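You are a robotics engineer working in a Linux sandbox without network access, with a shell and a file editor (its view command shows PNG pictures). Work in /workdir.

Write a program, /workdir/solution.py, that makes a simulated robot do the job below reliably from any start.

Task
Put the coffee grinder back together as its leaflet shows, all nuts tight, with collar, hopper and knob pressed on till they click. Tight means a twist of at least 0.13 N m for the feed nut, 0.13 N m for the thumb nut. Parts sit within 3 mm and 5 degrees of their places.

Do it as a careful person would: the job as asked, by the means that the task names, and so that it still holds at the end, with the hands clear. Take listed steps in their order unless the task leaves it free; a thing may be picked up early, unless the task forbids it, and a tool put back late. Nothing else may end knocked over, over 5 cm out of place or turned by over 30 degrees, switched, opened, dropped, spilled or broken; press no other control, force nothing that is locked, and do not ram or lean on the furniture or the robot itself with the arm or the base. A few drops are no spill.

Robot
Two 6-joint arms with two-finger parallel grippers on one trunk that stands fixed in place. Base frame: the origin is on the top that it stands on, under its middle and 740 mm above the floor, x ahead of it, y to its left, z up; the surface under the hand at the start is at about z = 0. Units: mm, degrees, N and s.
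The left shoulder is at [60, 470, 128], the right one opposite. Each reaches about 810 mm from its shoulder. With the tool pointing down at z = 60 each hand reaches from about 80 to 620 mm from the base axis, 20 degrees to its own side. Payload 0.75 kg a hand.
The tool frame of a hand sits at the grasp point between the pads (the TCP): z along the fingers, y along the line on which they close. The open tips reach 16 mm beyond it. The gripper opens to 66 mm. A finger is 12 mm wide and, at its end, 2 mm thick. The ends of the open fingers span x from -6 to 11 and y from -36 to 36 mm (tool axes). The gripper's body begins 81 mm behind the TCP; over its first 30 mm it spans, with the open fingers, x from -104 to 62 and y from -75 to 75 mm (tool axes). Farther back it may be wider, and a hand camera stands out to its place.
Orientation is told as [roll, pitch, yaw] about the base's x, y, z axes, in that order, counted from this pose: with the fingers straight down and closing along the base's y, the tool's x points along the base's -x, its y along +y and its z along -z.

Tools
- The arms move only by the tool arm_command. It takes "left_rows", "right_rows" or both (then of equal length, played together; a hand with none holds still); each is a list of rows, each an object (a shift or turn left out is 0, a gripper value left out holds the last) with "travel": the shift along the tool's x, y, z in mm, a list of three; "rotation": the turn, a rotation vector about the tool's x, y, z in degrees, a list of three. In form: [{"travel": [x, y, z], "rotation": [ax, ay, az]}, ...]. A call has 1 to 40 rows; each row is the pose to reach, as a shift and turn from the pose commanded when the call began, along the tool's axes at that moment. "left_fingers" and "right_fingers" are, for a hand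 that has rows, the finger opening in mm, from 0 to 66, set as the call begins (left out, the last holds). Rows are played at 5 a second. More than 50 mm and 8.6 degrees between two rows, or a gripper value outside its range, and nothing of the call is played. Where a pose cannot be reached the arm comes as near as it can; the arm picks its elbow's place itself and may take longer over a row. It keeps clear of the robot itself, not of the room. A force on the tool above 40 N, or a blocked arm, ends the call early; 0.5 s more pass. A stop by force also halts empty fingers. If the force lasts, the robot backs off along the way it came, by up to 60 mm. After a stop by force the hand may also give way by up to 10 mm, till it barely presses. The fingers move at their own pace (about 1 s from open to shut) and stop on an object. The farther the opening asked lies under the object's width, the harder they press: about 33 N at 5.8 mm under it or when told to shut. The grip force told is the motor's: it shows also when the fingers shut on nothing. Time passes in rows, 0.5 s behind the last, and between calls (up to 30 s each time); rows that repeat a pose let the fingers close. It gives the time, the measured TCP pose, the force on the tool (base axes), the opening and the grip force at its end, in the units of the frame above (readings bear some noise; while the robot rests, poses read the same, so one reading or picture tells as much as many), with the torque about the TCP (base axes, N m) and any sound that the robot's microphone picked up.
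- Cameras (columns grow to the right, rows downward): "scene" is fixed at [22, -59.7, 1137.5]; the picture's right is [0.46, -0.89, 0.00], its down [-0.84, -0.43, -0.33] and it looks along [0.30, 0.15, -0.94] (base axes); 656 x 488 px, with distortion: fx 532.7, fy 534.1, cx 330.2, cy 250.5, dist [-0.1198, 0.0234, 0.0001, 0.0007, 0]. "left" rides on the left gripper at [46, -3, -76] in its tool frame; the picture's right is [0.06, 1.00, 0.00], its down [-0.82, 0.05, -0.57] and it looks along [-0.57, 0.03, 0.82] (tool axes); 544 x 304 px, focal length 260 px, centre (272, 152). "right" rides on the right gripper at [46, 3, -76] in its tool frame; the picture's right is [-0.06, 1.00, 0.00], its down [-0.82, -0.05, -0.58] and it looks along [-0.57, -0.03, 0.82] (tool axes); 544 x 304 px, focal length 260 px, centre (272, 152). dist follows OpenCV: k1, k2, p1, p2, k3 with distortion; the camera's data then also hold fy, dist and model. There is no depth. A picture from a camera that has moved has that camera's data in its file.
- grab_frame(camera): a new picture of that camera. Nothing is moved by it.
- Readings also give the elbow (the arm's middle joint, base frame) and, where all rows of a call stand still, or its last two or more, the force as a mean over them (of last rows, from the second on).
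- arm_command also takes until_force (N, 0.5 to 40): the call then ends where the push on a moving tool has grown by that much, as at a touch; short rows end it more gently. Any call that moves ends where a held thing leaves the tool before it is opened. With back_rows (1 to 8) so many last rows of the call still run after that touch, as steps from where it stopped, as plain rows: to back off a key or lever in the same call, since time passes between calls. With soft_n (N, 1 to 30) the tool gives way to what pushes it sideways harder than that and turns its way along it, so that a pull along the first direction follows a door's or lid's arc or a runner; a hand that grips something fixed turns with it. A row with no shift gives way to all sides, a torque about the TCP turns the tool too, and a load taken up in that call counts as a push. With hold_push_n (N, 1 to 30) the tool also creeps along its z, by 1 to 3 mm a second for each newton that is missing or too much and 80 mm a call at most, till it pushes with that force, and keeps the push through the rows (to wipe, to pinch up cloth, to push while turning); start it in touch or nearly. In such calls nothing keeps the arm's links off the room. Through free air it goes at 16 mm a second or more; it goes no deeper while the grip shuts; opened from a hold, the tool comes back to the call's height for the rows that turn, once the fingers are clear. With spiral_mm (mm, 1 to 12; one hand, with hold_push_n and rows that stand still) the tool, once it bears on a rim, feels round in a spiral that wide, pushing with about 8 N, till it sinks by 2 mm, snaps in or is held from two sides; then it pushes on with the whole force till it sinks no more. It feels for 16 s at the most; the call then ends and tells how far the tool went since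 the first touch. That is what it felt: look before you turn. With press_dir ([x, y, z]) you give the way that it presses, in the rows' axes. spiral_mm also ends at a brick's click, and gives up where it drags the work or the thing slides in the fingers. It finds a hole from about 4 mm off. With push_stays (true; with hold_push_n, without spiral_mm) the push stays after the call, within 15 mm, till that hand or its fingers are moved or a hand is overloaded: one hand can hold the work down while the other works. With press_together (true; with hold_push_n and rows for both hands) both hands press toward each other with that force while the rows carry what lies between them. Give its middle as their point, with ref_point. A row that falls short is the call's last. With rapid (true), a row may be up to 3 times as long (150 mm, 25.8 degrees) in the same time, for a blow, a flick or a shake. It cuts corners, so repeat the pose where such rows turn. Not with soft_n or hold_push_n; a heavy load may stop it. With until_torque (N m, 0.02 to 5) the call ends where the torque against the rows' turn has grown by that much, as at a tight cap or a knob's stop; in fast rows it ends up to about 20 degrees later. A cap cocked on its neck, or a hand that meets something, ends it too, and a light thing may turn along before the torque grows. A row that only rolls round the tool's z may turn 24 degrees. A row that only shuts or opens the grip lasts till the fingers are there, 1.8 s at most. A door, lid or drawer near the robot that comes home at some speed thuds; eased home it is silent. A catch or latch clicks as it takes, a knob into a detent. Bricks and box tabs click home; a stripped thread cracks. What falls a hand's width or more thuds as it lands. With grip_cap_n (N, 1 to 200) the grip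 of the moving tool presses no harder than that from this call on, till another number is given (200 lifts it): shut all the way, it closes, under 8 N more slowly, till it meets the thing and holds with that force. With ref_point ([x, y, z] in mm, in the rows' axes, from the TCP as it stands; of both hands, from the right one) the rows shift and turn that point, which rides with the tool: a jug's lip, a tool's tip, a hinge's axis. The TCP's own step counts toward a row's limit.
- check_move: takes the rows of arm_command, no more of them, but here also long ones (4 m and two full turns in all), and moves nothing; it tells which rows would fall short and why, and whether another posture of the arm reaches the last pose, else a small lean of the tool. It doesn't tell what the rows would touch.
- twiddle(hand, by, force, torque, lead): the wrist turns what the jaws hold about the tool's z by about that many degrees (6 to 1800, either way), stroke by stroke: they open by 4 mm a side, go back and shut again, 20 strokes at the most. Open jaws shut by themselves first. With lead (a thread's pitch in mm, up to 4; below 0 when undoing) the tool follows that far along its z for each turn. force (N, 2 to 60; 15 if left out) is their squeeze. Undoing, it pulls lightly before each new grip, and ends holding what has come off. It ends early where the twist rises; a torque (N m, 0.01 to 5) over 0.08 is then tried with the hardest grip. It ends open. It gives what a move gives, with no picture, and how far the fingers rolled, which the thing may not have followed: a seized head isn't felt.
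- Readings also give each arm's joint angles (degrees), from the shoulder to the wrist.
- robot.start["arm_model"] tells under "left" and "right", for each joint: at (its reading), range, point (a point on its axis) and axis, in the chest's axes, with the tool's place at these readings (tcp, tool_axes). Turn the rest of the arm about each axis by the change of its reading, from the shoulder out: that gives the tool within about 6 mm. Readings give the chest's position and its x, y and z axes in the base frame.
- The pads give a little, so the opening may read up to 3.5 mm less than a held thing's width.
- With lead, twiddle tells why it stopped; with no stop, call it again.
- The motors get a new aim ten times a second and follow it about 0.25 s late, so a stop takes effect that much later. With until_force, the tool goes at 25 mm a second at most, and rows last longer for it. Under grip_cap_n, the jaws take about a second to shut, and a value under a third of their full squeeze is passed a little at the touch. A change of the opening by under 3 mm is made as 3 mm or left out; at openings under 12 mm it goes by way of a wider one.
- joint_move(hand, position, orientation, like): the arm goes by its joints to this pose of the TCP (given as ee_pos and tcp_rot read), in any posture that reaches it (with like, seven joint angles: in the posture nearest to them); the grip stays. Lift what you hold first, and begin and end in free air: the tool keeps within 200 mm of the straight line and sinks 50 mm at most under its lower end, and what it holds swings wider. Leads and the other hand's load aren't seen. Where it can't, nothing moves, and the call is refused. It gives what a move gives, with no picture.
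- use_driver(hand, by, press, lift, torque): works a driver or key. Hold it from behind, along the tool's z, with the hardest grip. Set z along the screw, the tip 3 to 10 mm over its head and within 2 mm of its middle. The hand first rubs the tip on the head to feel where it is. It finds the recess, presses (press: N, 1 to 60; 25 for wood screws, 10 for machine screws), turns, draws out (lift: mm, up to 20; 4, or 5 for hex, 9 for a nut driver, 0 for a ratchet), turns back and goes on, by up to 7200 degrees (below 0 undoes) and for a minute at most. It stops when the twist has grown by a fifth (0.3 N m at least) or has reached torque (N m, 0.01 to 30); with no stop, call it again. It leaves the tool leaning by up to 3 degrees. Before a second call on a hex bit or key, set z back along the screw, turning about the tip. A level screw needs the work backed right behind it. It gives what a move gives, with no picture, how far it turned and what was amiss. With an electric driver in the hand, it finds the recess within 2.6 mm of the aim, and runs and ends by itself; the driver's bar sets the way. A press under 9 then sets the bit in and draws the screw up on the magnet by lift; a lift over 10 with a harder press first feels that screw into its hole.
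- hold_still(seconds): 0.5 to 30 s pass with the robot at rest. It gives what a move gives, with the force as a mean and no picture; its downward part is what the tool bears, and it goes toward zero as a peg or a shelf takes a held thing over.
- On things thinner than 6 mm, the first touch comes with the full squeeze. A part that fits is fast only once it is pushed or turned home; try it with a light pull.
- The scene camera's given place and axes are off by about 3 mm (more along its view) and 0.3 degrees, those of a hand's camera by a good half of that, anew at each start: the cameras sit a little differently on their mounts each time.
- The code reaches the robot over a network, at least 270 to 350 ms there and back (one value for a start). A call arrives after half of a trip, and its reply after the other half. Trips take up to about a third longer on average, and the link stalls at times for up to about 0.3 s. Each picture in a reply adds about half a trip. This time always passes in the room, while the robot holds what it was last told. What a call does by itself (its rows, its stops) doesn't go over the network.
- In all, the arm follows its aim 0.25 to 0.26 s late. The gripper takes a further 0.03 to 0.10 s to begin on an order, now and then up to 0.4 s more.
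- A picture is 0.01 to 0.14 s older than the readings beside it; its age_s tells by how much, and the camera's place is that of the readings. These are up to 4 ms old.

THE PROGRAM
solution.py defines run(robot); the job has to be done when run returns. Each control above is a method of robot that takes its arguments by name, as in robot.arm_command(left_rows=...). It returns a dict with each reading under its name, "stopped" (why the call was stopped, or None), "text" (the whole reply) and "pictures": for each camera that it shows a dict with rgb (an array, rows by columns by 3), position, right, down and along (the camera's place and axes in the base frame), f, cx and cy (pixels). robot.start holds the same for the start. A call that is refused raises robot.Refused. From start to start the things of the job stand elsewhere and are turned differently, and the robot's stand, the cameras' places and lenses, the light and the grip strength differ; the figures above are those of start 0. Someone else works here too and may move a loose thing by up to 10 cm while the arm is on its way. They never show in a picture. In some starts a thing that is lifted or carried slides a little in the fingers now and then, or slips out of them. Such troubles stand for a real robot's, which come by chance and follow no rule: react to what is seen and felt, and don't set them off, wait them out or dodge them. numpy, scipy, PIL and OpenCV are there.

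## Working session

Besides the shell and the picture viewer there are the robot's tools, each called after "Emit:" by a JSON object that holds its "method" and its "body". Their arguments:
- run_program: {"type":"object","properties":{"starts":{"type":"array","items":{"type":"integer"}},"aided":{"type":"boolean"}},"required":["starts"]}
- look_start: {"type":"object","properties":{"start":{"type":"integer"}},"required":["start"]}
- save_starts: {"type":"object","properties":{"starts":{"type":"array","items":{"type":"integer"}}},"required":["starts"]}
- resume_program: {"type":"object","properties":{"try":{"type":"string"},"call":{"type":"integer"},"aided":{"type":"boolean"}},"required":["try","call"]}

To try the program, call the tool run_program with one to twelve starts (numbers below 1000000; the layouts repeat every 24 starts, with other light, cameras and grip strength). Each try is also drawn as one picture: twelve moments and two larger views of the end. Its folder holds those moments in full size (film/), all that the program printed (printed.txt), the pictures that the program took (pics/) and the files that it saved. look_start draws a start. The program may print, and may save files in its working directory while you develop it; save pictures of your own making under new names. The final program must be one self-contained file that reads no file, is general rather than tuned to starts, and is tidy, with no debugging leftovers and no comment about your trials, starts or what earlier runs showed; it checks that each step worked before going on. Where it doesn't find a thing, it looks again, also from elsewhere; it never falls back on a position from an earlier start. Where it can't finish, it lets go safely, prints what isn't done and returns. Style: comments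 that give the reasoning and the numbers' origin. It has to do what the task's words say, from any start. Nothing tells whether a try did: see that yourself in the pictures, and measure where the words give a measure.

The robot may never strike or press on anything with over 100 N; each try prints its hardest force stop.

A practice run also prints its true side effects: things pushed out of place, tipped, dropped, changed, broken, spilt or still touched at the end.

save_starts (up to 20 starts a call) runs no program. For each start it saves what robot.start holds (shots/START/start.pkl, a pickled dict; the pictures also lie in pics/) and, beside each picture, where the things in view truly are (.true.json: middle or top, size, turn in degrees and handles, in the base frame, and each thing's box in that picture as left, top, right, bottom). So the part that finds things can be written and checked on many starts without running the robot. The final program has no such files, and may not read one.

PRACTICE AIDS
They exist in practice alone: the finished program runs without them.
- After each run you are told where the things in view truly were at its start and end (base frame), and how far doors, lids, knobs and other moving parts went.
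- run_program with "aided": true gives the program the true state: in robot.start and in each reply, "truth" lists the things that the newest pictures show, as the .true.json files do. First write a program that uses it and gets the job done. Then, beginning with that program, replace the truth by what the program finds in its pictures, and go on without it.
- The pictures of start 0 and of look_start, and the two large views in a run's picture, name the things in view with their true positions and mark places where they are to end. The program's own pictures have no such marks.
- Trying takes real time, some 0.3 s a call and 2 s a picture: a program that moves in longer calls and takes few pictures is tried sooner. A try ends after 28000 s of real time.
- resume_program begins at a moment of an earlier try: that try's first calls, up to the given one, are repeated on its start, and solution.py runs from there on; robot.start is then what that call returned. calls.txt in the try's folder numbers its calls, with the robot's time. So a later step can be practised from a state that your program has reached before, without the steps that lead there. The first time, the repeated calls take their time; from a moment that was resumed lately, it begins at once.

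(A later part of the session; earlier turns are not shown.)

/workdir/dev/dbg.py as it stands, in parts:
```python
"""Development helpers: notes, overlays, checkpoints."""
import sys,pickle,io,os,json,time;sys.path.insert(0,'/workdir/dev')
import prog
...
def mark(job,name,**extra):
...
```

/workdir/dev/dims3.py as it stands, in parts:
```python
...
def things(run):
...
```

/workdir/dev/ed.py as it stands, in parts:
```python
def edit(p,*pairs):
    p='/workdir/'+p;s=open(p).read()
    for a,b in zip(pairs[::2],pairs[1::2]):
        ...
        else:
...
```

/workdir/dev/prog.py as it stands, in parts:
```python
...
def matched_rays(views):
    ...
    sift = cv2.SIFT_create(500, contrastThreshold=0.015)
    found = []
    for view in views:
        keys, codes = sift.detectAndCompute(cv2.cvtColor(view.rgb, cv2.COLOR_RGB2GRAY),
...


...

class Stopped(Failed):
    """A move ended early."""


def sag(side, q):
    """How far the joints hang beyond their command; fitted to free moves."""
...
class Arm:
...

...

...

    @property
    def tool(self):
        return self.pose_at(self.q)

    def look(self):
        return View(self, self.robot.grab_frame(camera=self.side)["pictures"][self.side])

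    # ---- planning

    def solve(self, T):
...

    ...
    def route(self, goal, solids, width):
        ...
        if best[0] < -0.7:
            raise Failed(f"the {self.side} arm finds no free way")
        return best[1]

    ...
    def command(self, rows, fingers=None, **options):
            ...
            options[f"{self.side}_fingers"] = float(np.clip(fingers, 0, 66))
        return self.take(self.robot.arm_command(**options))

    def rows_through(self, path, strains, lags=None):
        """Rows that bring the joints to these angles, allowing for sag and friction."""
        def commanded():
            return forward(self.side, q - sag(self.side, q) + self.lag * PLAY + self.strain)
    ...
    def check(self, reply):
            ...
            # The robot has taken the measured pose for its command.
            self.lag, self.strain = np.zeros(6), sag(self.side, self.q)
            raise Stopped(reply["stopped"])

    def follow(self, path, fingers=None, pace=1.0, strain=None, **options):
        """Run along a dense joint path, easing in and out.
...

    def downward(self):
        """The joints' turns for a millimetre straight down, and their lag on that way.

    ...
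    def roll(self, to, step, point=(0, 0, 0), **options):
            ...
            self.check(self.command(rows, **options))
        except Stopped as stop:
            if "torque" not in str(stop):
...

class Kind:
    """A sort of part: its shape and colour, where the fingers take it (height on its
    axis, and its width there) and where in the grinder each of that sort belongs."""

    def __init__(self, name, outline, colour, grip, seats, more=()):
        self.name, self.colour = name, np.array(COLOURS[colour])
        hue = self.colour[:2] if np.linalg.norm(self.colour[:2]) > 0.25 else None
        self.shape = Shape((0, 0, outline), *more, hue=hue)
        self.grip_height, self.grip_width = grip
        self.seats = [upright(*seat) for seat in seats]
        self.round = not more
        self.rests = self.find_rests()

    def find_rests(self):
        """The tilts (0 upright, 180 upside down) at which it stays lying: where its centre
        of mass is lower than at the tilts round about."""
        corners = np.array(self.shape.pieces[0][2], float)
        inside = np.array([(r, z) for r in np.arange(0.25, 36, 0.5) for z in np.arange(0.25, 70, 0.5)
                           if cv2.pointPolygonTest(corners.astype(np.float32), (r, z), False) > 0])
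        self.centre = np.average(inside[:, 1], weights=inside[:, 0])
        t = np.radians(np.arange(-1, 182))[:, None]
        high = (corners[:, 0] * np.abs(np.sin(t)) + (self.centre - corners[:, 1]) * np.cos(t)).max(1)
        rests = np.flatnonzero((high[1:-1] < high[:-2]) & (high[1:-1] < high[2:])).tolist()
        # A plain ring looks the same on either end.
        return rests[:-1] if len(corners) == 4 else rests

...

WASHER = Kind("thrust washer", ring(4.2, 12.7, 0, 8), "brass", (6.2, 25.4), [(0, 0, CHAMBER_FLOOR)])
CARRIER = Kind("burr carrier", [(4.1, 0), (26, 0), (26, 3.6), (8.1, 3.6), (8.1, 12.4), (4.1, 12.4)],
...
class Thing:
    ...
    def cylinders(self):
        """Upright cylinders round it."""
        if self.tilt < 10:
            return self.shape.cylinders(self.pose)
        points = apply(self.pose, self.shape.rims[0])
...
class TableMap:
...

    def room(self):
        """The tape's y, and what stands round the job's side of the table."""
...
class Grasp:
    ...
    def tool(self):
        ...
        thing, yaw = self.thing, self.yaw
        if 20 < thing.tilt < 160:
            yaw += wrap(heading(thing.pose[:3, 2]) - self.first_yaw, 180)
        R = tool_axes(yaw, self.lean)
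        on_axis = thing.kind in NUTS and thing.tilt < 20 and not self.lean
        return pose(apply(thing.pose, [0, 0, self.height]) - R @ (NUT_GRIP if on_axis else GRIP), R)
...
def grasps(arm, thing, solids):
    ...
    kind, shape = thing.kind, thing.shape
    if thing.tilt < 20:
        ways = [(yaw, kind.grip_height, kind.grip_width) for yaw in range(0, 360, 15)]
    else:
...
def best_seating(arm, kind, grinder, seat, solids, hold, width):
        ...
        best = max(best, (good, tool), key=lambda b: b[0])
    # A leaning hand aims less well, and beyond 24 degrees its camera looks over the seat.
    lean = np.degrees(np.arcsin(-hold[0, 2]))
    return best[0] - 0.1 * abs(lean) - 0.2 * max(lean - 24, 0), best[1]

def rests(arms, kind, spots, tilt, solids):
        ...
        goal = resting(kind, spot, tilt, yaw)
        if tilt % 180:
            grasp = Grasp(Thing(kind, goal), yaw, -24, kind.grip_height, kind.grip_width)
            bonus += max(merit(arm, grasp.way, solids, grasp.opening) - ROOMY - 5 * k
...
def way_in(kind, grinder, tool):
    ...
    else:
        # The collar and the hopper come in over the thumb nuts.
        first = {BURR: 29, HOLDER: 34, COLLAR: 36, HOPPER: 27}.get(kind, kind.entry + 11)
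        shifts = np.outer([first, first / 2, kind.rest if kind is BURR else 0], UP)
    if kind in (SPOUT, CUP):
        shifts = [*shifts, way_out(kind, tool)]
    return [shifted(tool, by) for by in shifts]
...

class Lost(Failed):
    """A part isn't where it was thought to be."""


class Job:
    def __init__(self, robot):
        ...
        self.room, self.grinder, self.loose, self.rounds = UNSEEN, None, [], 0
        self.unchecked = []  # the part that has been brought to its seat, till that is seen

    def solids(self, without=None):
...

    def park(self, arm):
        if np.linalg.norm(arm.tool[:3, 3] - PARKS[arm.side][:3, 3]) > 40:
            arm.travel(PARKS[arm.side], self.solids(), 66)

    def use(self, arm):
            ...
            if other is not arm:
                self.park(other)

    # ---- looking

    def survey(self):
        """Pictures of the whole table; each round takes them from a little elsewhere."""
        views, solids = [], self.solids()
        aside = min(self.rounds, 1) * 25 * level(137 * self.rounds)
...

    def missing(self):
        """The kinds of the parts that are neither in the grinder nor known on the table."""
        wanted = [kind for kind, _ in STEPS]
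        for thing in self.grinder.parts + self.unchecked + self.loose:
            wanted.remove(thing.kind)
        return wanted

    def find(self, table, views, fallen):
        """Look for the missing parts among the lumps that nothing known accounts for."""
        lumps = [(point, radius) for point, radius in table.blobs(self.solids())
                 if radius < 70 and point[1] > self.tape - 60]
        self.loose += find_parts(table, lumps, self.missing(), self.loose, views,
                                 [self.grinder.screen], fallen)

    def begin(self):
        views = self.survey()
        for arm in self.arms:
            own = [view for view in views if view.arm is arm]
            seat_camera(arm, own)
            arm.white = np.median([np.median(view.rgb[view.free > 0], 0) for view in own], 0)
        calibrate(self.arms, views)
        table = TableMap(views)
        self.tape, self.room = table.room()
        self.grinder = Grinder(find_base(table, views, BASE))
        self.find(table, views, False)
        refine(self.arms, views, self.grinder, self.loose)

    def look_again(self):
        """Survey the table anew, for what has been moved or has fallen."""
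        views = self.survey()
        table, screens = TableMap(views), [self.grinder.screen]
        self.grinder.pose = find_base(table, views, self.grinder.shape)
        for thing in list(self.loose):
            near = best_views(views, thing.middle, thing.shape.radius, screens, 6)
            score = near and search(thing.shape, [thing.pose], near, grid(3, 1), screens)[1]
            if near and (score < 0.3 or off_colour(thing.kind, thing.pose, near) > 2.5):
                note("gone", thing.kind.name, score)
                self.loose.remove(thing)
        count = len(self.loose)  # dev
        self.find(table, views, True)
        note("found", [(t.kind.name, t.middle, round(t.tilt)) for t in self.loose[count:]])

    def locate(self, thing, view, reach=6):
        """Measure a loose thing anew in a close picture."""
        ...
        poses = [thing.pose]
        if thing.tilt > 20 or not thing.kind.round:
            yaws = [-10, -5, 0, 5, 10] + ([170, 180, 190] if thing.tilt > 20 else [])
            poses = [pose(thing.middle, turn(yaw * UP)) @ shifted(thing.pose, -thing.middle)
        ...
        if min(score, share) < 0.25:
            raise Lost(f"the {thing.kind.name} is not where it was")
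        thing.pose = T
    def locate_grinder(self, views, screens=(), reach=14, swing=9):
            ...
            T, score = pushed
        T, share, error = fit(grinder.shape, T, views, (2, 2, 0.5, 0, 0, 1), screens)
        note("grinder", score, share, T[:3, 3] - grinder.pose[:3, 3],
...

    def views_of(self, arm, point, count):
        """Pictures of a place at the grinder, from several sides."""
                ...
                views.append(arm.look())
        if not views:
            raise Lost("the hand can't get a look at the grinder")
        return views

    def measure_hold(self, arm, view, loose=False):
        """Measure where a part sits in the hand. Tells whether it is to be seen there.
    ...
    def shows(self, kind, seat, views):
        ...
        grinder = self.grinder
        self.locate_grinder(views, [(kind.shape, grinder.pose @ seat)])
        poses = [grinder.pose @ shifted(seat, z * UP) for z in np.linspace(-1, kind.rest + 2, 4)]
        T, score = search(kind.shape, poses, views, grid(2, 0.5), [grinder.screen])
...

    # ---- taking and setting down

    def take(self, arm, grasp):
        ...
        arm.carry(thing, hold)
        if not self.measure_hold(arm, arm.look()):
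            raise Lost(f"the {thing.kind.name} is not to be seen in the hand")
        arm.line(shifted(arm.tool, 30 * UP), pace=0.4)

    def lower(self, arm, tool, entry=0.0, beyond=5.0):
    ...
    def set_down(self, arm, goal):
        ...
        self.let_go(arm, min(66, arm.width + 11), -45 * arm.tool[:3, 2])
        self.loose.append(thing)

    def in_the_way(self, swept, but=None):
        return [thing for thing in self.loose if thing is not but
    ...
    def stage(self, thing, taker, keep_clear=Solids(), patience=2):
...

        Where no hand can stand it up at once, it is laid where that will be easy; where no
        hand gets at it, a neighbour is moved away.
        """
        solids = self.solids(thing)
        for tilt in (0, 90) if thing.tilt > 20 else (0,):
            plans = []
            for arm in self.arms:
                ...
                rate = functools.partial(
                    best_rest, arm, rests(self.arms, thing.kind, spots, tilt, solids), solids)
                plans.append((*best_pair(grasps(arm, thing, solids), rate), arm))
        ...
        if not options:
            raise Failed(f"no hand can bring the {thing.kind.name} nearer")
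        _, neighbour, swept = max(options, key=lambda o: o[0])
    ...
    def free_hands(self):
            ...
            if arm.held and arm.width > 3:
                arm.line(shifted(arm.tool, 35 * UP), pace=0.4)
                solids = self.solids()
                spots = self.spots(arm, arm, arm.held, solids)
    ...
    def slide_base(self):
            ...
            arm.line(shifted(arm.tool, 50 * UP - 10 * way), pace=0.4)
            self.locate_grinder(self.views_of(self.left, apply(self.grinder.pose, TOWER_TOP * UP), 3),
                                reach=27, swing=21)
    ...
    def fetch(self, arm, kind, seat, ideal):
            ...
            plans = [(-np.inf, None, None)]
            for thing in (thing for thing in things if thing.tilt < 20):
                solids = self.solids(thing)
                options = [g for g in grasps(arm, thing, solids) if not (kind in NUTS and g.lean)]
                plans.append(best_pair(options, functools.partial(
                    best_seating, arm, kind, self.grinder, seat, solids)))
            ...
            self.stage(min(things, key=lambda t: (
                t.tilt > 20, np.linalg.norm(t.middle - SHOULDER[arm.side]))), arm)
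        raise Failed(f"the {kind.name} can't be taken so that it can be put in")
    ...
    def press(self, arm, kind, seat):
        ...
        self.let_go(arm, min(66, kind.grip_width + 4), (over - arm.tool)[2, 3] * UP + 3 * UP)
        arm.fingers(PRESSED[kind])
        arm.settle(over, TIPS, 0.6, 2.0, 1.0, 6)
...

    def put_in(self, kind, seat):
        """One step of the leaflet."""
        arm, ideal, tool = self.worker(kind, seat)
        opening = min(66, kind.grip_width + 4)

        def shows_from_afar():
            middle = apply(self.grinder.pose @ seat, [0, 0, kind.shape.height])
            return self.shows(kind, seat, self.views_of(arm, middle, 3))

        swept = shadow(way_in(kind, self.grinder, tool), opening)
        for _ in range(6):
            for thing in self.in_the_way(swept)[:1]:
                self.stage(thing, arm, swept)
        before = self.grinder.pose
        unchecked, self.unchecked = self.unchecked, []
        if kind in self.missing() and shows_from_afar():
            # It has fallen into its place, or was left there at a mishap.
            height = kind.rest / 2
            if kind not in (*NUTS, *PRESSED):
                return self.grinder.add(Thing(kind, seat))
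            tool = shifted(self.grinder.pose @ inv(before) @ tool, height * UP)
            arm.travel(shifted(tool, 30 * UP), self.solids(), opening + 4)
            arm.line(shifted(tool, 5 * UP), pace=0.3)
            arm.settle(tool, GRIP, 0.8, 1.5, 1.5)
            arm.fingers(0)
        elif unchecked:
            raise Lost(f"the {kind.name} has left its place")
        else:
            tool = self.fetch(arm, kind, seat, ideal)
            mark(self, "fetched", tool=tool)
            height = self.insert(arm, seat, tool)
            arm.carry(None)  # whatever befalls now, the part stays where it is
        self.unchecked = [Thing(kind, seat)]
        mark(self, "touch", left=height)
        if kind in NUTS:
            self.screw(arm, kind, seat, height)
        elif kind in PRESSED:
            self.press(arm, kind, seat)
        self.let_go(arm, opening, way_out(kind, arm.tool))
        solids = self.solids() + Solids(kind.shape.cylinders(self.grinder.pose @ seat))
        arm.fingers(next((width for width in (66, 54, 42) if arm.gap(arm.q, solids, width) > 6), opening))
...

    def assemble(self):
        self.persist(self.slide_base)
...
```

```bash
cd /workdir; cat > /tmp/e1.py <<'EOF'
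import sys; sys.path.insert(0,'/workdir/dev')
from ed import edit
edit('src/f_parts.py',
('class Kind:','    def find_rests'),'''class Kind:
    """A sort of part.

    grip: where the fingers take it, as the height on its axis and its width there.
    rim: the same for a flat part that has to be turned over.
    seats: where in the grinder each of that sort belongs.
    entry: how far over its seat it is clear of what it goes over or into.
    approach: how far over its seat it is brought in, where 11 mm more than that won't do.
    rest: how far over its seat it stays when it is merely lowered.
    tips: for a part that clicks, the opening at which the fingertips fit on its top.
    """

    def __init__(self, name, colour, outline, grip, seats, entry,
                 approach=None, rest=0.0, tips=None, rim=None, ears=()):
        self.name, self.colour = name, np.array(COLOURS[colour])
        hue = self.colour[:2] if np.linalg.norm(self.colour[:2]) > 0.25 else None
        self.shape = Shape((0, 0, outline), *ears, hue=hue)
        self.round = not ears
        self.grip_height, self.grip_width = grip
        self.seats = [upright(*seat) for seat in seats]
        self.entry, self.approach = entry, approach or entry + 11
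        self.rest, self.tips, self.rim = rest, tips, rim
        self.rests = self.find_rests()

''',
('WASHER = Kind(',None),'''WASHER = Kind("thrust washer", "brass", ring(4.2, 12.7, 0, 8),
              grip=(6.2, 25.4), seats=[(0, 0, CHAMBER_FLOOR)], entry=30)
CARRIER = Kind("burr carrier", "red",
               [(4.1, 0), (26, 0), (26, 3.6), (8.1, 3.6), (8.1, 12.4), (4.1, 12.4)],
               grip=(9.6, 16.2), rim=(1.8, 52), seats=[(0, 0, 133)], entry=22)
# The fingers don't fit between the burr and the chamber's wall: it falls the last 4 mm.
BURR = Kind("lower burr", "steel", [(9.3, 0), (24, 0), (24, 8), (9.3, 7.5)],
            grip=(6.4, 48), seats=[(0, 0, 136.6)], entry=8.8, approach=29, rest=4)
FEED_NUT = Kind("feed nut", "black",
                [(0, 0), (11.3, 0), (11.3, 2.6), (9.4, 2.6), (9.4, 21), (4.9, 25.2), (0, 25.2)],
                grip=(13.5, 18.8), seats=[(0, 0, 145.4)], entry=9.6, rest=6.6)
SPRING = Kind("die spring", "blue", ring(4, 5.8, 0, 14.5),
              grip=(9.5, 11.6), seats=[(*stud, TOWER_TOP) for stud in STUDS], entry=32)
HOLDER = Kind("upper burr holder", "black",
              [(12.8, 0), (23, 0), (23, 12), (35.9, 12), (35.9, 18.6), (17.9, 19), (17.9, 34),
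               (12.8, 34)], ears=[(*stud, ring(3.5, 10.1, 12, 18.6)) for stud in STUDS],
              grip=(26.5, 35.8), rim=(5, 46), seats=[(0, 0, 147)], entry=16, approach=34)
THUMB_NUT = Kind("thumb nut", "brass",
                 [(3.8, 0), (7.4, 0), (7.4, 13), (9.6, 15), (9.6, 26.8), (0, 26.8), (0, 10),
                  (3.8, 10)],
                 grip=(21, 19.4), seats=[(*stud, 165.6) for stud in STUDS], entry=9.4, rest=5.8)
COLLAR = Kind("grind collar", "red", ring(18.4, 26.7, 0, 12.5),
              grip=(8.5, 53.4), seats=[(0, 0, 166)], entry=15, approach=36, rest=1.5, tips=43)
HOPPER = Kind("hopper", "cream",
              [(9, 0), (12.4, 0), (12.4, 6.5), (30, 27.2), (30, 59.5), (26.7, 59.5), (26.7, 30),
               (20.8, 30), (9, 7.5)],
              grip=(48, 60), seats=[(0, 0, 173.5)], entry=7.5, approach=27, rest=1.5, tips=54.7)
GUARD = Kind("bean guard", "steel",
             [(0, 0), (25.5, 0), (25.5, 2.6), (5.1, 7.2), (5.1, 21.7), (0, 21.7)],
             grip=(15, 10.2), rim=(1.3, 51), seats=[(0, 0, 203.5)], entry=29.5)
LID = Kind("hopper lid", "wood",
           [(0, 0), (25.1, 0), (25.1, 5.7), (30.4, 5.7), (30.4, 10.7), (28.9, 12.3), (7.4, 15.8),
            (7.4, 17.8), (10, 17.8), (10, 26.7), (8, 28.8), (0, 28.8)],
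           grip=(22.5, 20), rim=(8.2, 60.8), seats=[(0, 0, 227.5)], entry=5.7)
BRUSH = Kind("brush", "wood",
             [(0, 0), (8.9, 0), (8.9, 37), (6.9, 40), (6.9, 48.5), (8.3, 66), (0, 66)],
             grip=(31, 17.8), seats=[(*SOCKET, PLATE_TOP)], entry=17.7)
KNOB = Kind("knob", "orange", [(0, 0), (12.8, 0), (12.8, 16.7), (11.1, 19), (0, 19)],
            grip=(11, 25.6), seats=[(*PIN, PLATE_TOP)], entry=11, rest=1.5, tips=13)
SPOUT = Kind("spout", "brass",
             [(0, 0), (9.4, 0), (9.4, 25.7), (14, 25.7), (14, 39.6), (12, 41.6), (0, 41.6)],
             grip=(34, 28), seats=[(*BRACKET, 95.3)], entry=25.7)
CUP = Kind("dosing cup", "steel",
           [(0, 0), (25.5, 0), (26.9, 1.6), (26.9, 54.7), (25.8, 54.7), (25.8, 3.8), (24.3, 2.3),
            (0, 2.3)], grip=(38, 53.8), seats=[(*CUP_MARK, PLATE_TOP)], entry=7)
# In the leaflet's order.
KINDS = (WASHER, CARRIER, BURR, FEED_NUT, SPRING, HOLDER, THUMB_NUT, COLLAR, HOPPER, GUARD, LID,
         BRUSH, KNOB, SPOUT, CUP)
STEPS = [(kind, seat) for kind in KINDS for seat in kind.seats]
NUTS = (FEED_NUT, THUMB_NUT)
PITCH = 1.1  # of the threads, from how fast a nut sinks
''')
edit('src/g_find.py',
'''    @property
    def screen(self):
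        return self.shape, self.pose

    def overlaps''','''    @property
    def stands(self):
        return self.tilt < 6

    @property
    def screen(self):
        return self.shape, self.pose

    def overlaps''',
'        if self.tilt < 10:\n','        if self.stands:\n',
'''    def room(self):''','''    def tiles(self, known):
        """Places 28 mm apart that cover all that is taken, outside the known solids."""
        cells = self.cells[self.taken() > 0]
        cells = cells[known.gaps(np.column_stack([cells, np.zeros(len(cells))])) > 0]
        places, counts = np.unique(np.round(cells / 28) * 28, axis=0, return_counts=True)
        return places[counts > 8]

    def room(self):''')
edit('src/h_plan.py',
'        if 20 < thing.tilt < 160:\n','        if 6 < thing.tilt < 174:\n',
'thing.kind in NUTS and thing.tilt < 20 and not self.lean','thing.kind in NUTS and thing.stands and not self.lean',
('    if thing.tilt < 20:\n        ways','    found = []\n    for (yaw, height'),'''    grip = kind.rim if kind.rim and thing.tilt > 70 else (kind.grip_height, kind.grip_width)
    along = heading(thing.pose[:3, 2])
    # The fingers close square to the axis, or else along it.
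    yaws = (along, along + 180) if 6 < thing.tilt < 174 else range(0, 360, 15)
    ways = [(yaw, *grip) for yaw in yaws]
    if abs(thing.tilt - 90) < 12 and shape.height < 60:
        ways += [(along + k, shape.height / 2, shape.height) for k in (90, 270)]
''',
'''    # A leaning hand aims less well, and beyond 24 degrees its camera looks over the seat.
    lean = np.degrees(np.arcsin(-hold[0, 2]))
    return best[0] - 0.1 * abs(lean) - 0.2 * max(lean - 24, 0), best[1]''',
'''    # A leaning hand aims less well. Beyond 24 degrees ahead its camera looks over the seat,
    # and beyond 12 back the arm is stretched and soft.
    lean = np.degrees(np.arcsin(-hold[0, 2]))
    return best[0] - 0.1 * abs(lean) - 0.2 * max(lean - 24, 0) - 0.3 * max(-12 - lean, 0), best[1]''',
'        if tilt % 180:\n            grasp','        if tilt % 180 and tilt in kind.rests:\n            grasp',
('        # The collar and the hopper come in','    if kind in (SPOUT, CUP):\n        shifts = [*'),
'''        shifts = np.outer([kind.approach, kind.approach / 2, kind.rest if kind is BURR else 0], UP)
''')
edit('src/d_arm.py',
'''        return self.take(self.robot.arm_command(**options))
''','''        try:
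            return self.take(self.robot.arm_command(**options))
        except self.robot.Refused as refusal:
            raise Failed(f"a move was refused: {refusal}") from refusal
''',
'''            self.lag, self.strain = np.zeros(6), sag(self.side, self.q)
            raise Stopped(reply["stopped"])''','''            self.lag, self.strain = np.zeros(6), sag(self.side, self.q)
            if "left the tool" in reply["stopped"]:
                self.carry(None)
            raise Failed(reply["stopped"])''',
'''class Stopped(Failed):
    """A move ended early."""


''','',
'except Stopped as stop:','except Failed as stop:',
'''    def downward(self):''','''    def rise(self, height):
        self.follow(joint_line(self.way_up(self.q, height)), pace=0.4)

    def downward(self):''')
s=open('/workdir/src/i_job.py').read()
s=s.replace('raise Lost(','raise Failed(').replace('''class Lost(Failed):
    """A part isn't where it was thought to be."""


''','')
open('/workdir/src/i_job.py','w').write(s)
edit('src/i_job.py',
'''        self.unchecked = []  # the part that has been brought to its seat, till that is seen
''','''        self.busy = self.right  # the arm that works over the table
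        self.in_seat = False  # whether a mishap has left the next step's part in its seat
''',
'''                self.park(other)
''','''                self.park(other)
        self.busy = arm
''',
('    def missing(self):','    def locate(self'),'''    def missing(self):
        """The kinds of the parts that are neither in the grinder nor known on the table."""
        wanted = [kind for kind, _ in STEPS[len(self.grinder.parts) + self.in_seat:]]
        for thing in self.loose:
            if thing.kind in wanted:
                wanted.remove(thing.kind)
        return wanted

    def lumps(self, table):
        """What lies on the job's side of the tape that nothing known accounts for."""
        return [(point, radius) for point, radius in table.blobs(self.solids())
                if radius < 70 and point[1] > self.tape - 60]

    def begin(self):
        """Learn the cameras' and the arms' errors, the room, and where everything is."""
        views = self.survey()
        for arm in self.arms:
            own = [view for view in views if view.arm is arm]
            seat_camera(arm, own)
            arm.white = np.median([np.median(view.rgb[view.free > 0], 0) for view in own], 0)
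        calibrate(self.arms, views)
        table = TableMap(views)
        self.tape, self.room = table.room()
        self.grinder = Grinder(find_base(table, views, BASE))
        self.loose = find_parts(table, self.lumps(table), views, [self.grinder.screen])
        refine(self.arms, views, self.grinder, self.loose)
        for kind in self.missing():
            self.hunt(kind, table, views, self.grinder.pose[:3, 3])

    def look_again(self, near):
        """Survey the table anew, for what has been moved or has fallen near a point."""
        views = self.survey()
        table, screens = TableMap(views), [self.grinder.screen]
        self.grinder.pose = find_base(table, views, self.grinder.shape)
        for thing in list(self.loose):
            close = best_views(views, thing.middle, thing.shape.radius, screens, 6)
            score = close and search(thing.shape, [thing.pose], close, grid(3, 1), screens)[1]
            if close and (score < 0.3 or off_colour(thing.kind, thing.pose, close) > 2.5):
                note("gone", thing.kind.name, score)
                self.loose.remove(thing)
        self.in_seat = False
        for kind, seat in STEPS[len(self.grinder.parts):][:1]:
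            self.in_seat = kind in self.missing() and self.shows_from_afar(kind, seat)
        for kind in self.missing():
            self.hunt(kind, table, views, near)

    def hunt(self, kind, table, views, near):
        """Look for one missing part: at the unknown lumps, then wherever else the map shows
        anything, as it may lie on or against other things. A match in the survey counts only
        once close pictures bear it out."""
        def by_distance(places):
            return sorted(places, key=lambda place: np.linalg.norm((place - near)[:2]))

        doubtful, refuted = [], []

        def borne_out(thing):
            if len(refuted) > 6 or any(np.linalg.norm(thing.middle - m) < 10 for m in refuted):
                return False
            refuted.append(thing.middle)
            return self.examine(kind, thing.middle)

        for place in (by_distance([point for point, _ in self.lumps(table)])
                      + by_distance(table.tiles(self.room))):
            if min(np.linalg.norm(place - shoulder) for shoulder in SHOULDER.values()) < 720:
                score, T = find_fallen(kind, place, views, self.grinder, self.loose)
                note("hunt", kind.name, place, score)
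                if score > 0.42 and borne_out(Thing(kind, T)):
                    return
                if score > 0.2:
                    doubtful.append((score, Thing(kind, T)))
        any(borne_out(thing) for _, thing in sorted(doubtful, key=lambda d: -d[0]))

    def examine(self, kind, point):
        """Take close pictures of a place. Where they show such a part, keep it in mind."""
        views = self.views_of(point, 4)
        score, T = find_fallen(kind, point, views, self.grinder, self.loose)
        note("examine", kind.name, point, len(views), score, *(() if T is None else (Thing(kind, T).middle, Thing(kind, T).tilt)),
             view=views[0] if views else None, items=[] if T is None else [(kind.shape, T)])
        if score > 0.33:
            self.loose.append(Thing(kind, T))
        return score > 0.33

''',
'''        if thing.tilt > 20 or not thing.kind.round:
            yaws = [-10, -5, 0, 5, 10] + ([170, 180, 190] if thing.tilt > 20 else [])''',
'''        if 6 < thing.tilt < 174 or not thing.kind.round:
            yaws = [-10, -5, 0, 5, 10] + ([170, 180, 190] if abs(thing.tilt - 90) < 12 else [])''',
('    def views_of(self','    def measure_hold'),'''    def views_of(self, point, count):
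        """Up to that many close pictures of a point, from several sides."""
        solids, views, back = self.solids(), [], inv(self.grinder.pose)
        # The arm that is at work goes first, unless the point is far out for it.
        for arm in sorted(self.arms, key=lambda arm: np.linalg.norm(point - SHOULDER[arm.side])
                          - 200 * (arm is self.busy)):
            outward = heading(point - SHOULDER[arm.side])
            for lean, turned in itertools.product((0, 15, -20, 30, 45), (0, 50, -50, 100, -100)):
                T = arm.aim(point, 200, tool_axes(outward + turned, lean))
                q, eye = arm.solve(T), apply(T, arm.mount[:3, 3])
                hidden = self.grinder.shape.hits(apply(back, eye), apply(back, [point]))[0] < 0.9
                if len(views) < count and q is not None and not hidden and arm.gap(q, solids, 66) > 15:
                    self.use(arm)
                    arm.travel(T, solids, 66)
                    views.append(arm.look())
            if len(views) > 1:
                break
        return views

''',
'''        self.locate_grinder(views, [(kind.shape, grinder.pose @ seat)])
''','''        if not views:
            return False
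        self.locate_grinder(views, [(kind.shape, grinder.pose @ seat)])
''',
'''    # ---- taking and setting down
''','''    def shows_from_afar(self, kind, seat):
        top = apply(self.grinder.pose @ seat, kind.shape.height * UP)
        return self.shows(kind, seat, self.views_of(top, 3))

    # ---- taking and setting down
''',
'''        if not self.measure_hold(arm, arm.look()):
            raise Failed(f"the {thing.kind.name} is not to be seen in the hand")
        arm.line(shifted(arm.tool, 30 * UP), pace=0.4)
''','''        self.measure_hold(arm, arm.look())
        arm.rise(30)
''',
'''        self.loose.append(thing)

    def in_the_way''','''        if round(thing.tilt) in thing.kind.rests:
            self.loose.append(thing)
        elif not self.examine(thing.kind, thing.middle):
            raise Failed(f"the {thing.kind.name} is not where it was let go")

    def in_the_way''',
'''        Where no hand can stand it up at once, it is laid where that will be easy; where no
        hand gets at it, a neighbour is moved away.
        """
        solids = self.solids(thing)
        for tilt in (0, 90) if thing.tilt > 20 else (0,):
''','''        Where no hand can stand it up at once, it is laid where that will be easy; a flat part
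        is set on its edge, to tip over onto its foot. Where no hand gets at it, a neighbour is
        moved away.
        """
        kind, solids = thing.kind, self.solids(thing)
        halfway = [25, 50, 75] if kind.rim else [min(kind.rests, key=lambda tilt: abs(tilt - 90))]
        for tilt in [0] + ([] if thing.stands else halfway):
''',
'rests(self.arms, thing.kind, spots, tilt, solids), solids)','rests(self.arms, kind, spots, tilt, solids), solids)',
'raise Failed(f"no hand can bring the {thing.kind.name} nearer")','raise Failed(f"no hand can bring the {kind.name} nearer")',
'                arm.line(shifted(arm.tool, 35 * UP), pace=0.4)\n','                arm.rise(35)\n',
'self.views_of(self.left, apply(self.grinder.pose, TOWER_TOP * UP), 3)','self.views_of(apply(self.grinder.pose, TOWER_TOP * UP), 3)',
'''            self.locate_grinder(self.views_of(apply''','''            self.use(self.left)
            self.locate_grinder(self.views_of(apply''',
'''            for thing in (thing for thing in things if thing.tilt < 20):
                solids = self.solids(thing)
                options = [g for g in grasps(arm, thing, solids) if not (kind in NUTS and g.lean)]
''','''            for thing in (thing for thing in things if thing.tilt < 45):
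                solids = self.solids(thing)
                options = [grasp for grasp in grasps(arm, thing, solids)
                           if kind not in NUTS or thing.stands and not grasp.lean]
''',
'                t.tilt > 20, np.linalg','                not t.stands, np.linalg',
'arm.fingers(PRESSED[kind])','arm.fingers(kind.tips)',
('    def put_in(self','    def assemble'),'''    def put_in(self, kind, seat):
        """One step of the leaflet."""
        arm, ideal, tool = self.worker(kind, seat)
        opening = min(66, kind.grip_width + 4)
        swept = shadow(way_in(kind, self.grinder, tool), opening)
        for _ in range(6):
            for thing in self.in_the_way(swept)[:1]:
                self.stage(thing, arm, swept)
        if not self.in_seat:
            tool = self.fetch(arm, kind, seat, ideal)
            mark(self, "fetched", tool=tool)
            height = self.insert(arm, seat, tool)
            arm.carry(None)  # whatever befalls now, the part stays where it is
        elif kind in NUTS or kind.tips:
            height = kind.rest / 2
            tool = shifted(tool, height * UP)
            self.use(arm)
            arm.travel(shifted(tool, 30 * UP), self.solids(), opening + 4)
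            arm.line(shifted(tool, 5 * UP), pace=0.3)
            arm.settle(tool, GRIP, 0.8, 1.5, 1.5)
            arm.fingers(0)
        else:
            return self.tick_off(kind, seat)
        mark(self, "touch", left=height)
        if kind in NUTS:
            self.screw(arm, kind, seat, height)
        elif kind.tips:
            self.press(arm, kind, seat)
        self.let_go(arm, opening, way_out(kind, arm.tool))
        solids = self.solids() + Solids(kind.shape.cylinders(self.grinder.pose @ seat))
        arm.fingers(next((width for width in (66, 54, 42) if arm.gap(arm.q, solids, width) > 6), opening))
        self.in_seat = True
        if not (self.shows(kind, seat, [arm.look()]) or self.shows_from_afar(kind, seat)):
            raise Failed(f"the {kind.name} is not to be seen in its place")
        self.tick_off(kind, seat)

    def tick_off(self, kind, seat):
        self.grinder.add(Thing(kind, seat))
        self.in_seat = self.left.clicked = self.right.clicked = False
        mark(self, "seated")

    def persist(self, step, *arguments):
        """Do a step; after a mishap, look round and begin it anew."""
        near = None
        for tries_left in range(5, -1, -1):
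            try:
                if near is not None:
                    self.free_hands()
                    self.look_again(near)
                    mark(self, "again")
                return step(*arguments)
            except Failed as mishap:
                note("MISHAP", mishap)
                if not tries_left:
                    raise
                print(f"Looking again: {mishap}.")
                near = self.busy.tool[:3, 3]
                mark(self, "mishap", near=near)

''')
EOF
python /tmp/e1.py && python dev/build.py && python dev/names.py dev/prog.py; grep -n "PRESSED\|Stopped\|Lost\|unchecked\|Refused" src/*.py dev/dbg.py dev/rec.py; cat dev/rec.py
```

```text
undefined set() {'CELL'}
unused set()
src/d_arm.py:175:        except self.robot.Refused as refusal:
src/i_job.py:682:    except (Failed, robot.Refused) as trouble:
src/i_job.py:684:        print(f"Stopped: {trouble}. Not put in:", ", ".join(kind.name for kind, _ in STEPS[done:]))
src/i_job.py:687:    except (Failed, robot.Refused) as trouble:
dev/dbg.py:49:    if not hasattr(job,'unchecked'): job.unchecked=[]
dev/rec.py:5:        s._r=robot;s.n=0;s.truth=None;s.Refused=robot.Refused;s.start=robot.start;s.f=open('replies.txt','w')
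"""Recording wrapper round the robot (development only)."""
import numpy as np
class Rec:
    def __init__(s,robot):
        s._r=robot;s.n=0;s.truth=None;s.Refused=robot.Refused;s.start=robot.start;s.f=open('replies.txt','w')
    def __getattr__(s,name):
        if name.startswith('_'): raise AttributeError(name)
        f=getattr(s._r,name)
        def call(**k):
            r=f(**k);s.n+=1
            if r.get('truth'): s.truth=r['truth']
            if name!='grab_frame':
                s.f.write(f"--- {s.n} {name} { {a:(len(b) if a.endswith('rows') else b) for a,b in k.items()} }\n{r['text']}\n");s.f.flush()
            return r
        return call
    def __getstate__(s): return {'n':s.n}
    def __setstate__(s,d): s.__dict__.update(d)
```

```bash
cd /workdir; grep -n "def hunt\|def tick_off\|def rise\|def tiles" src/*.py; cat > /tmp/e2.py <<'EOF'
import sys; sys.path.insert(0,'/workdir/dev')
from ed import edit
edit('src/i_job.py',
'''    def park(self, arm):''','''    def surroundings(self):
        """The solids, with the next step's part as if it were in its seat already."""
        steps = STEPS[len(self.grinder.parts):][:1] if self.grinder else []
        return self.solids() + Solids([c for kind, seat in steps
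                                       for c in kind.shape.cylinders(self.grinder.pose @ seat)])

    def park(self, arm):''',
'arm.travel(PARKS[arm.side], self.solids(), 66)','arm.travel(PARKS[arm.side], self.surroundings(), 66)',
'views, solids = [], self.solids()','views, solids = [], self.surroundings()',
'solids, views, back = self.solids(), []','solids, views, back = self.surroundings(), []',
'''        solids = self.solids() + Solids(kind.shape.cylinders(self.grinder.pose @ seat))
''','''        solids = self.surroundings()
''',
'''        self.in_seat = True
''','',
'''    except (Failed, robot.Refused) as trouble:
        done''','''    except Failed as trouble:
        done''',
'''    except (Failed, robot.Refused) as trouble:
        print(f"The hands''','''    except Failed as trouble:
        print(f"The hands''',
'        T, share, error = fit(grinder.shape','        T, share, error = fit(grinder.shape',
)
edit('dev/dbg.py',"    if not hasattr(job,'unchecked'): job.unchecked=[]\n","    if not hasattr(job,'in_seat'): job.in_seat=False;job.busy=job.left\n")
EOF
python /tmp/e2.py && python dev/build.py && python dev/names.py dev/prog.py; python dev/release.py; cp final.py solution.py
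```

```text
src/d_arm.py:281:    def rise(self, height):
src/g_find.py:136:    def tiles(self, known):
src/i_job.py:119:    def hunt(self, kind, table, views, near):
src/i_job.py:641:    def tick_off(self, kind, seat):
undefined set() {'CELL'}
unused set()
unused in locate_grinder {'error', 'share'}
unused in measure_hold {'share'}
unused in stage {'good'}
2320 lines; long: [2126, 2272]
```

Emit:
{"method": "run_program", "body": {"starts": [9]}}

```text
start 9: the program ran to its end; ended at 2382 s after 1126 calls; force stops 1, the hardest at 40 N; side effects: none; picture: runs/040_start9/film.png
truly, at the start (base frame, mm): grinder motor base middle [372.0, 7.0, 88.0], turned 97.0 degrees; thrust washer middle [84.0, 285.0, 4.0], turned 153.0 degrees; burr carrier middle [167.0, 277.0, 6.0], turned 152.0 degrees; lower burr middle [292.0, 278.0, 4.0], turned 42.0 degrees; die spring middle [314.0, 408.0, 8.0], turned -128.0 degrees; die spring middle [378.0, 442.0, 8.0], turned -74.0 degrees; upper burr holder middle [443.0, 246.0, 17.0], turned -74.0 degrees; bean guard middle [338.0, -337.0, 11.0], turned 31.0 degrees; hopper lid middle [553.0, 33.0, 15.0], turned -65.0 degrees; grounds spout middle [444.0, 365.0, 21.0], turned -80.0 degrees; cleaning brush middle [187.0, -20.0, 34.0], turned 108.0 degrees; dosing cup middle [274.0, -226.0, 28.0], turned -45.0 degrees; feed nut middle [104.0, 151.0, 13.0], turned 72.0 degrees; thumb nut middle [392.0, 139.0, 10.0], turned -66.0 degrees; thumb nut middle [236.0, -3.0, 10.0], turned -138.0 degrees; thumb nut middle [103.0, 88.0, 10.0], turned 50.0 degrees
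truly, at the end (base frame, mm): grinder motor base middle [347.0, 92.0, 88.0], turned 86.0 degrees; die spring middle [336.0, 129.0, 150.0], turned -121.0 degrees; die spring middle [331.0, 57.0, 150.0], turned -153.0 degrees; upper burr holder middle [316.0, 87.0, 164.0], turned -155.0 degrees; hopper lid middle [312.0, 95.0, 242.0], turned -89.0 degrees; grounds spout middle [390.0, 89.0, 116.0], turned -56.0 degrees; cleaning brush middle [407.0, 29.0, 48.0], turned -75.0 degrees; dosing cup middle [403.0, 89.0, 42.0], turned -94.0 degrees; thumb nut middle [336.0, 129.0, 179.0], turned -106.0 degrees; thumb nut middle [331.0, 56.0, 179.0], turned 10.0 degrees; thumb nut middle [271.0, 97.0, 179.0], turned -141.0 degrees; grind collar middle [312.0, 94.0, 172.0], turned -79.0 degrees; bean hopper middle [312.0, 94.0, 203.0], turned -163.0 degrees; speed knob middle [415.0, 145.0, 24.0], turned -2.0 degrees; glass carafe middle [245.0, -510.0, 30.0], turned -90.0 degrees; carafe collar middle [255.0, -425.0, 8.0], turned -90.0 degrees
Looking again: stopped in row 9 (left hand): the force on the tool passed its limit at 40 N (the readings are from after the stop); the commanded pose is now the measured one.
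The grinder is put together.
```

```bash
cd /workdir/runs/040_start9; ls | head; wc -l calls.txt; grep -n -i "stop" calls.txt | head; head -3 calls.txt; awk '{print $1,$2,$3,$4,$5,$6}' calls.txt | sed -n '60,110p'
```

```text
calls.txt
film
film.png
pics
printed.txt
solution.py
1126 calls.txt
1 3.8 s arm_command
2 10.2 s arm_command
3 10.5 s grab_frame
60 130.9 s grab_frame  
61 134.5 s arm_command  
62 134.8 s grab_frame  
63 138.4 s arm_command  
64 138.9 s grab_frame  
65 173.0 s arm_command  
66 176.8 s arm_command  
67 181.3 s arm_command  
68 181.5 s grab_frame  
69 183.3 s arm_command  
70 185.2 s arm_command  
71 186.6 s arm_command  
72 188.2 s arm_command  
73 188.5 s grab_frame  
74 190.5 s arm_command  
75 196.9 s arm_command  
76 197.2 s grab_frame  
77 199.1 s arm_command  
78 200.7 s arm_command  
79 202.3 s arm_command  
80 203.9 s arm_command  
81 205.5 s arm_command  
82 207.5 s arm_command  
83 218.3 s arm_command  
84 222.0 s arm_command  
85 222.3 s grab_frame  
86 224.1 s arm_command  
87 225.9 s arm_command  
88 227.5 s arm_command  
89 229.4 s arm_command  
90 231.2 s arm_command  
91 233.0 s arm_command  
92 234.8 s arm_command  
93 235.1 s grab_frame  
94 237.1 s arm_command  
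95 239.0 s arm_command  
96 239.3 s grab_frame  
97 241.6 s arm_command  
98 243.2 s arm_command  
99 245.0 s arm_command  
100 246.7 s arm_command  
101 248.3 s arm_command  
102 250.3 s arm_command  
103 258.9 s arm_command  
104 259.2 s grab_frame  
105 260.9 s arm_command  
106 262.6 s arm_command  
107 264.4 s arm_command  
108 266.2 s arm_command  
109 266.5 s grab_frame  
110 268.5 s arm_command  
```

View /workdir/runs/040_start9/film.png

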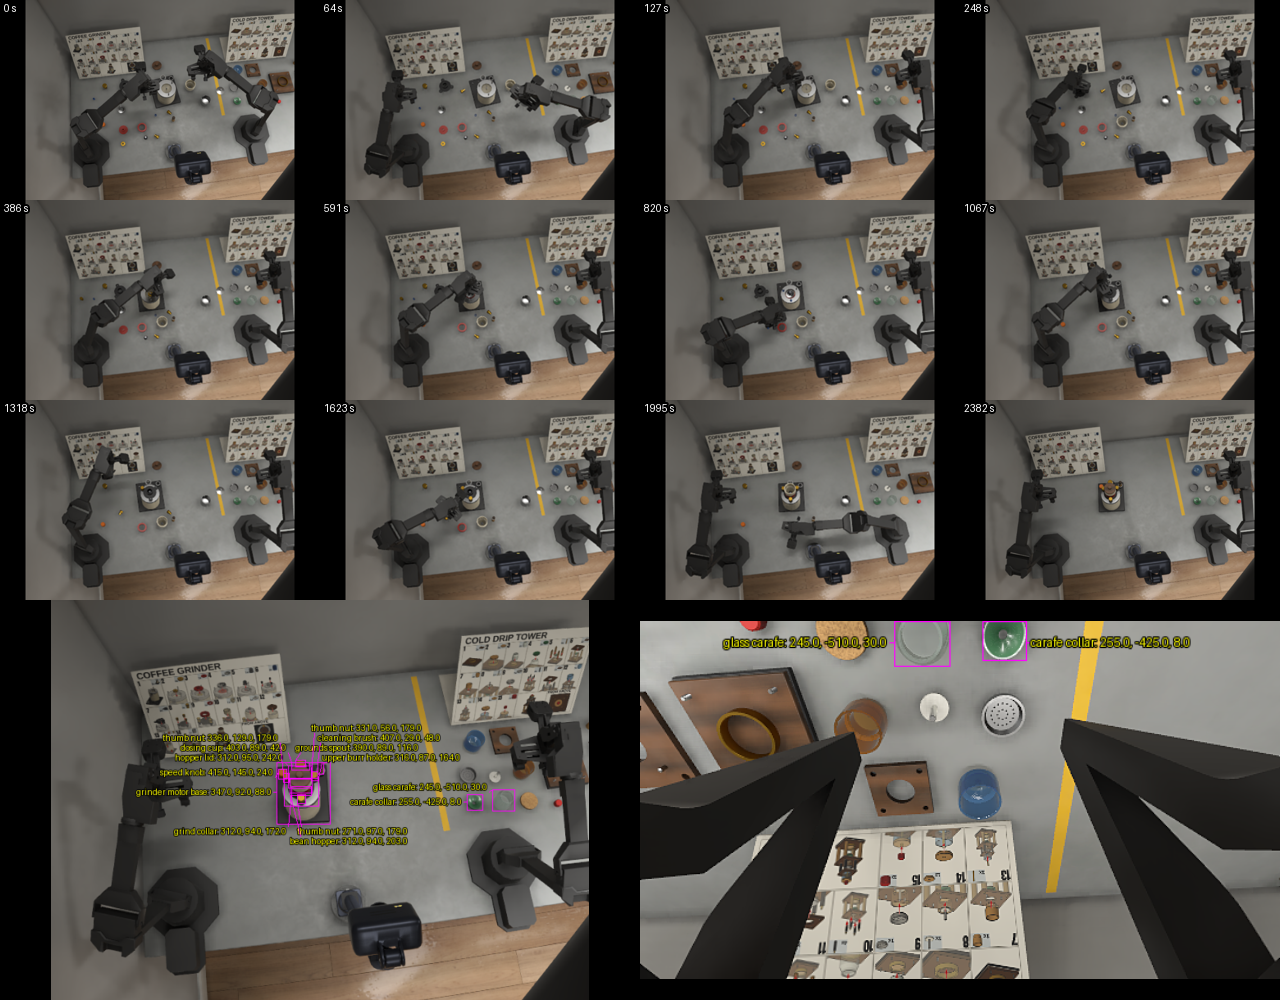

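```bash
cd /workdir/runs/040_start9; python - <<'EOF'
L=[l.split() for l in open('calls.txt')]
s=''.join('g' if l[3]=='grab_frame' else 'a' for l in L)
import re
for m in re.finditer(r'(a{1,2}g){14,}',s): print(m.start(),m.end(),L[m.start()])
EOF
ls pics | tail -3; ls film
```

```text
0 64 ['1', '3.8', 's', 'arm_command']
565 630 ['566', '1215.7', 's', 'arm_command']
989_right.png
992_right.json
992_right.png
00_0s.png
01_64s.png
02_127s.png
03_248s.png
04_386s.png
05_591s.png
06_820s.png
07_1067s.png
08_1318s.png
09_1623s.png
10_1995s.png
11_2382s.png
```

```bash
cd /workdir/runs/040_start9; sed -n '535,570p' calls.txt | tr '\n' ';'; ls pics | grep png | sort -n | awk -F_ '$1>525 && $1<580' | tr '\n' ' '
```

```text
535 1143.8 s arm_command;536 1145.5 s arm_command;537 1147.1 s arm_command;538 1148.8 s arm_command;539 1150.5 s arm_command;540 1152.7 s arm_command;541 1159.6 s arm_command;542 1164.4 s arm_command;543 1164.7 s grab_frame;544 1166.5 s arm_command;545 1168.4 s arm_command;546 1170.0 s arm_command;547 1171.8 s arm_command;548 1173.6 s arm_command;549 1175.4 s arm_command;550 1177.3 s arm_command;551 1177.6 s grab_frame;552 1179.6 s arm_command;553 1184.2 s arm_command;554 1188.2 s arm_command;555 1188.5 s grab_frame;556 1191.5 s arm_command;557 1193.3 s arm_command;558 1201.1 s arm_command;559 1201.4 s grab_frame;560 1203.8 s arm_command;561 1205.4 s arm_command;562 1207.0 s arm_command;563 1208.7 s arm_command;564 1210.3 s arm_command;565 1212.3 s arm_command;566 1215.7 s arm_command;567 1221.8 s arm_command;568 1222.1 s grab_frame;569 1225.7 s arm_command;570 1226.0 s grab_frame;531_left.png 540_left.png 548_left.png 554_left.png 560_left.png 574_left.png 576_left.png 
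```

```bash
cd /workdir/runs/040_start9; python - <<'EOF'
from PIL import Image
import numpy as np,json
ims=[np.array(Image.open(f'pics/{n}_left.png').convert('RGB'))[::-1,::-1] for n in (540,548,554,560)]
Image.fromarray(np.vstack([np.hstack(ims[:2]),np.hstack(ims[2:])])).save('/tmp/a.png')
for n in (540,548,554,560): 
    j=json.load(open(f'pics/{n}_left.json'));print(n,j['position'],j['along'])
EOF
```

```text
540 [355.5, 96.3, 282.7] [-0.2604, 0.4647, -0.8463]
548 [355.4, 94.5, 281.8] [-0.2609, 0.4596, -0.8489]
554 [355.8, 94.5, 281.3] [-0.2598, 0.4599, -0.8491]
560 [291.0, 132.7, 281.6] [0.5561, -0.0208, -0.8308]
```

View /tmp/a.png

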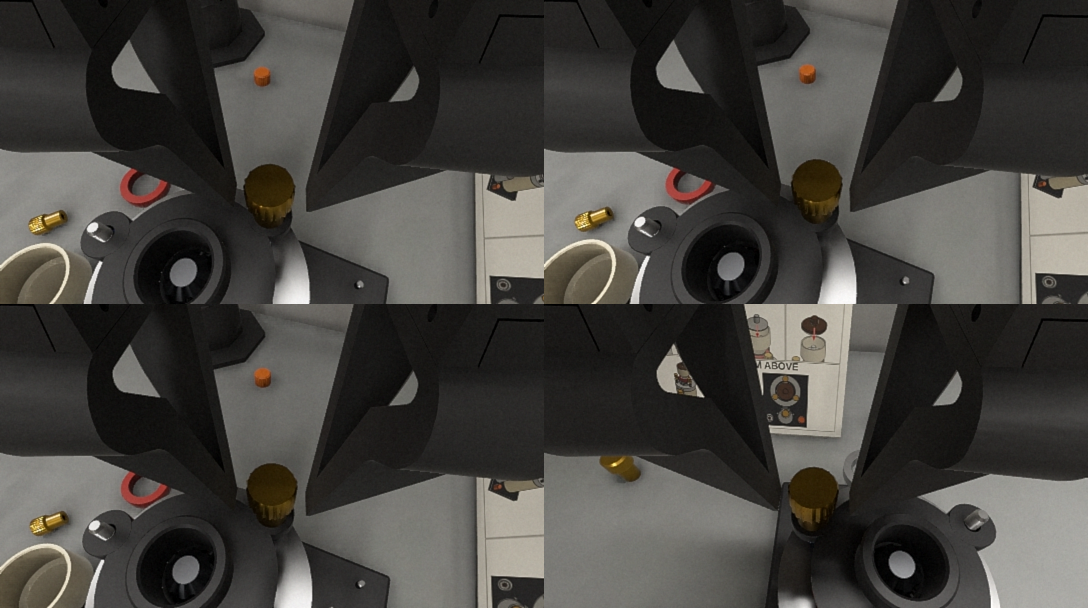

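```bash
cd /workdir/runs/040_start9; python - <<'EOF'
import glob,json,numpy as np
from PIL import Image
g=[int(l.split()[0]) for l in open('calls.txt') if 'grab_frame' in l]
fs=sorted((f for f in glob.glob('pics/*.png') if '/000_' not in f),key=lambda f:int(f.split('/')[-1].split('_')[0]))
print(len(g),len(fs))
sel=[]
for n,f in zip(g,fs):
    if 500<n<572 or 628<n<660:
        j=json.load(open(f[:-3]+'json'));print(n,f,j['position'],j['along'])
        if 540<n<572: sel.append(f)
ims=[np.array(Image.open(f).convert('RGB'))[::-1,::-1] for f in sel[:4]]
Image.fromarray(np.vstack([np.hstack(ims[:2]),np.hstack(ims[2:])])).save('/tmp/a.png')
EOF
```

```text
206 206
503 pics/554_left.png [355.8, 94.5, 281.3] [-0.2598, 0.4599, -0.8491]
509 pics/560_left.png [291.0, 132.7, 281.6] [0.5561, -0.0208, -0.8308]
523 pics/574_left.png [293.5, 137.2, 331.4] [0.5498, -0.0583, -0.8333]
525 pics/576_left.png [89.8, 66.4, 159.5] [0.1817, 0.277, -0.9435]
530 pics/582_left.png [84.0, 59.0, 114.1] [0.17, 0.2871, -0.9427]
534 pics/586_left.png [251.2, 262.1, 131.7] [-0.4186, -0.1127, -0.9012]
543 pics/595_left.png [249.3, 252.6, 154.1] [0.1882, -0.0244, -0.9819]
551 pics/603_left.png [229.3, 251.9, 109.3] [0.1813, -0.0154, -0.9833]
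555 pics/608_left.png [351.3, 321.5, 44.7] [-0.6871, -0.694, 0.2152]
559 pics/612_left.png [231.1, 303.4, 128.5] [0.4778, -0.383, -0.7906]
568 pics/621_right.png [298.2, -314.4, 328.4] [-0.3843, 0.6053, -0.6972]
570 pics/623_right.png [249.8, -289.0, 353.4] [0.2047, 0.3268, -0.9226]
630 pics/685_left.png [278.0, 267.8, 150.0] [0.1586, -0.1569, -0.9748]
634 pics/689_left.png [268.7, 277.8, 108.2] [0.1586, -0.1505, -0.9758]
638 pics/693_left.png [208.3, 201.2, 53.8] [0.432, 0.9019, -0.0037]
647 pics/703_left.png [227.7, 320.7, 157.5] [0.4333, -0.4269, -0.7937]
651 pics/707_left.png [227.8, 314.9, 109.5] [0.4328, -0.4096, -0.8031]
654 pics/710_left.png [250.0, 139.0, 299.8] [0.2513, -0.5572, -0.7915]
```

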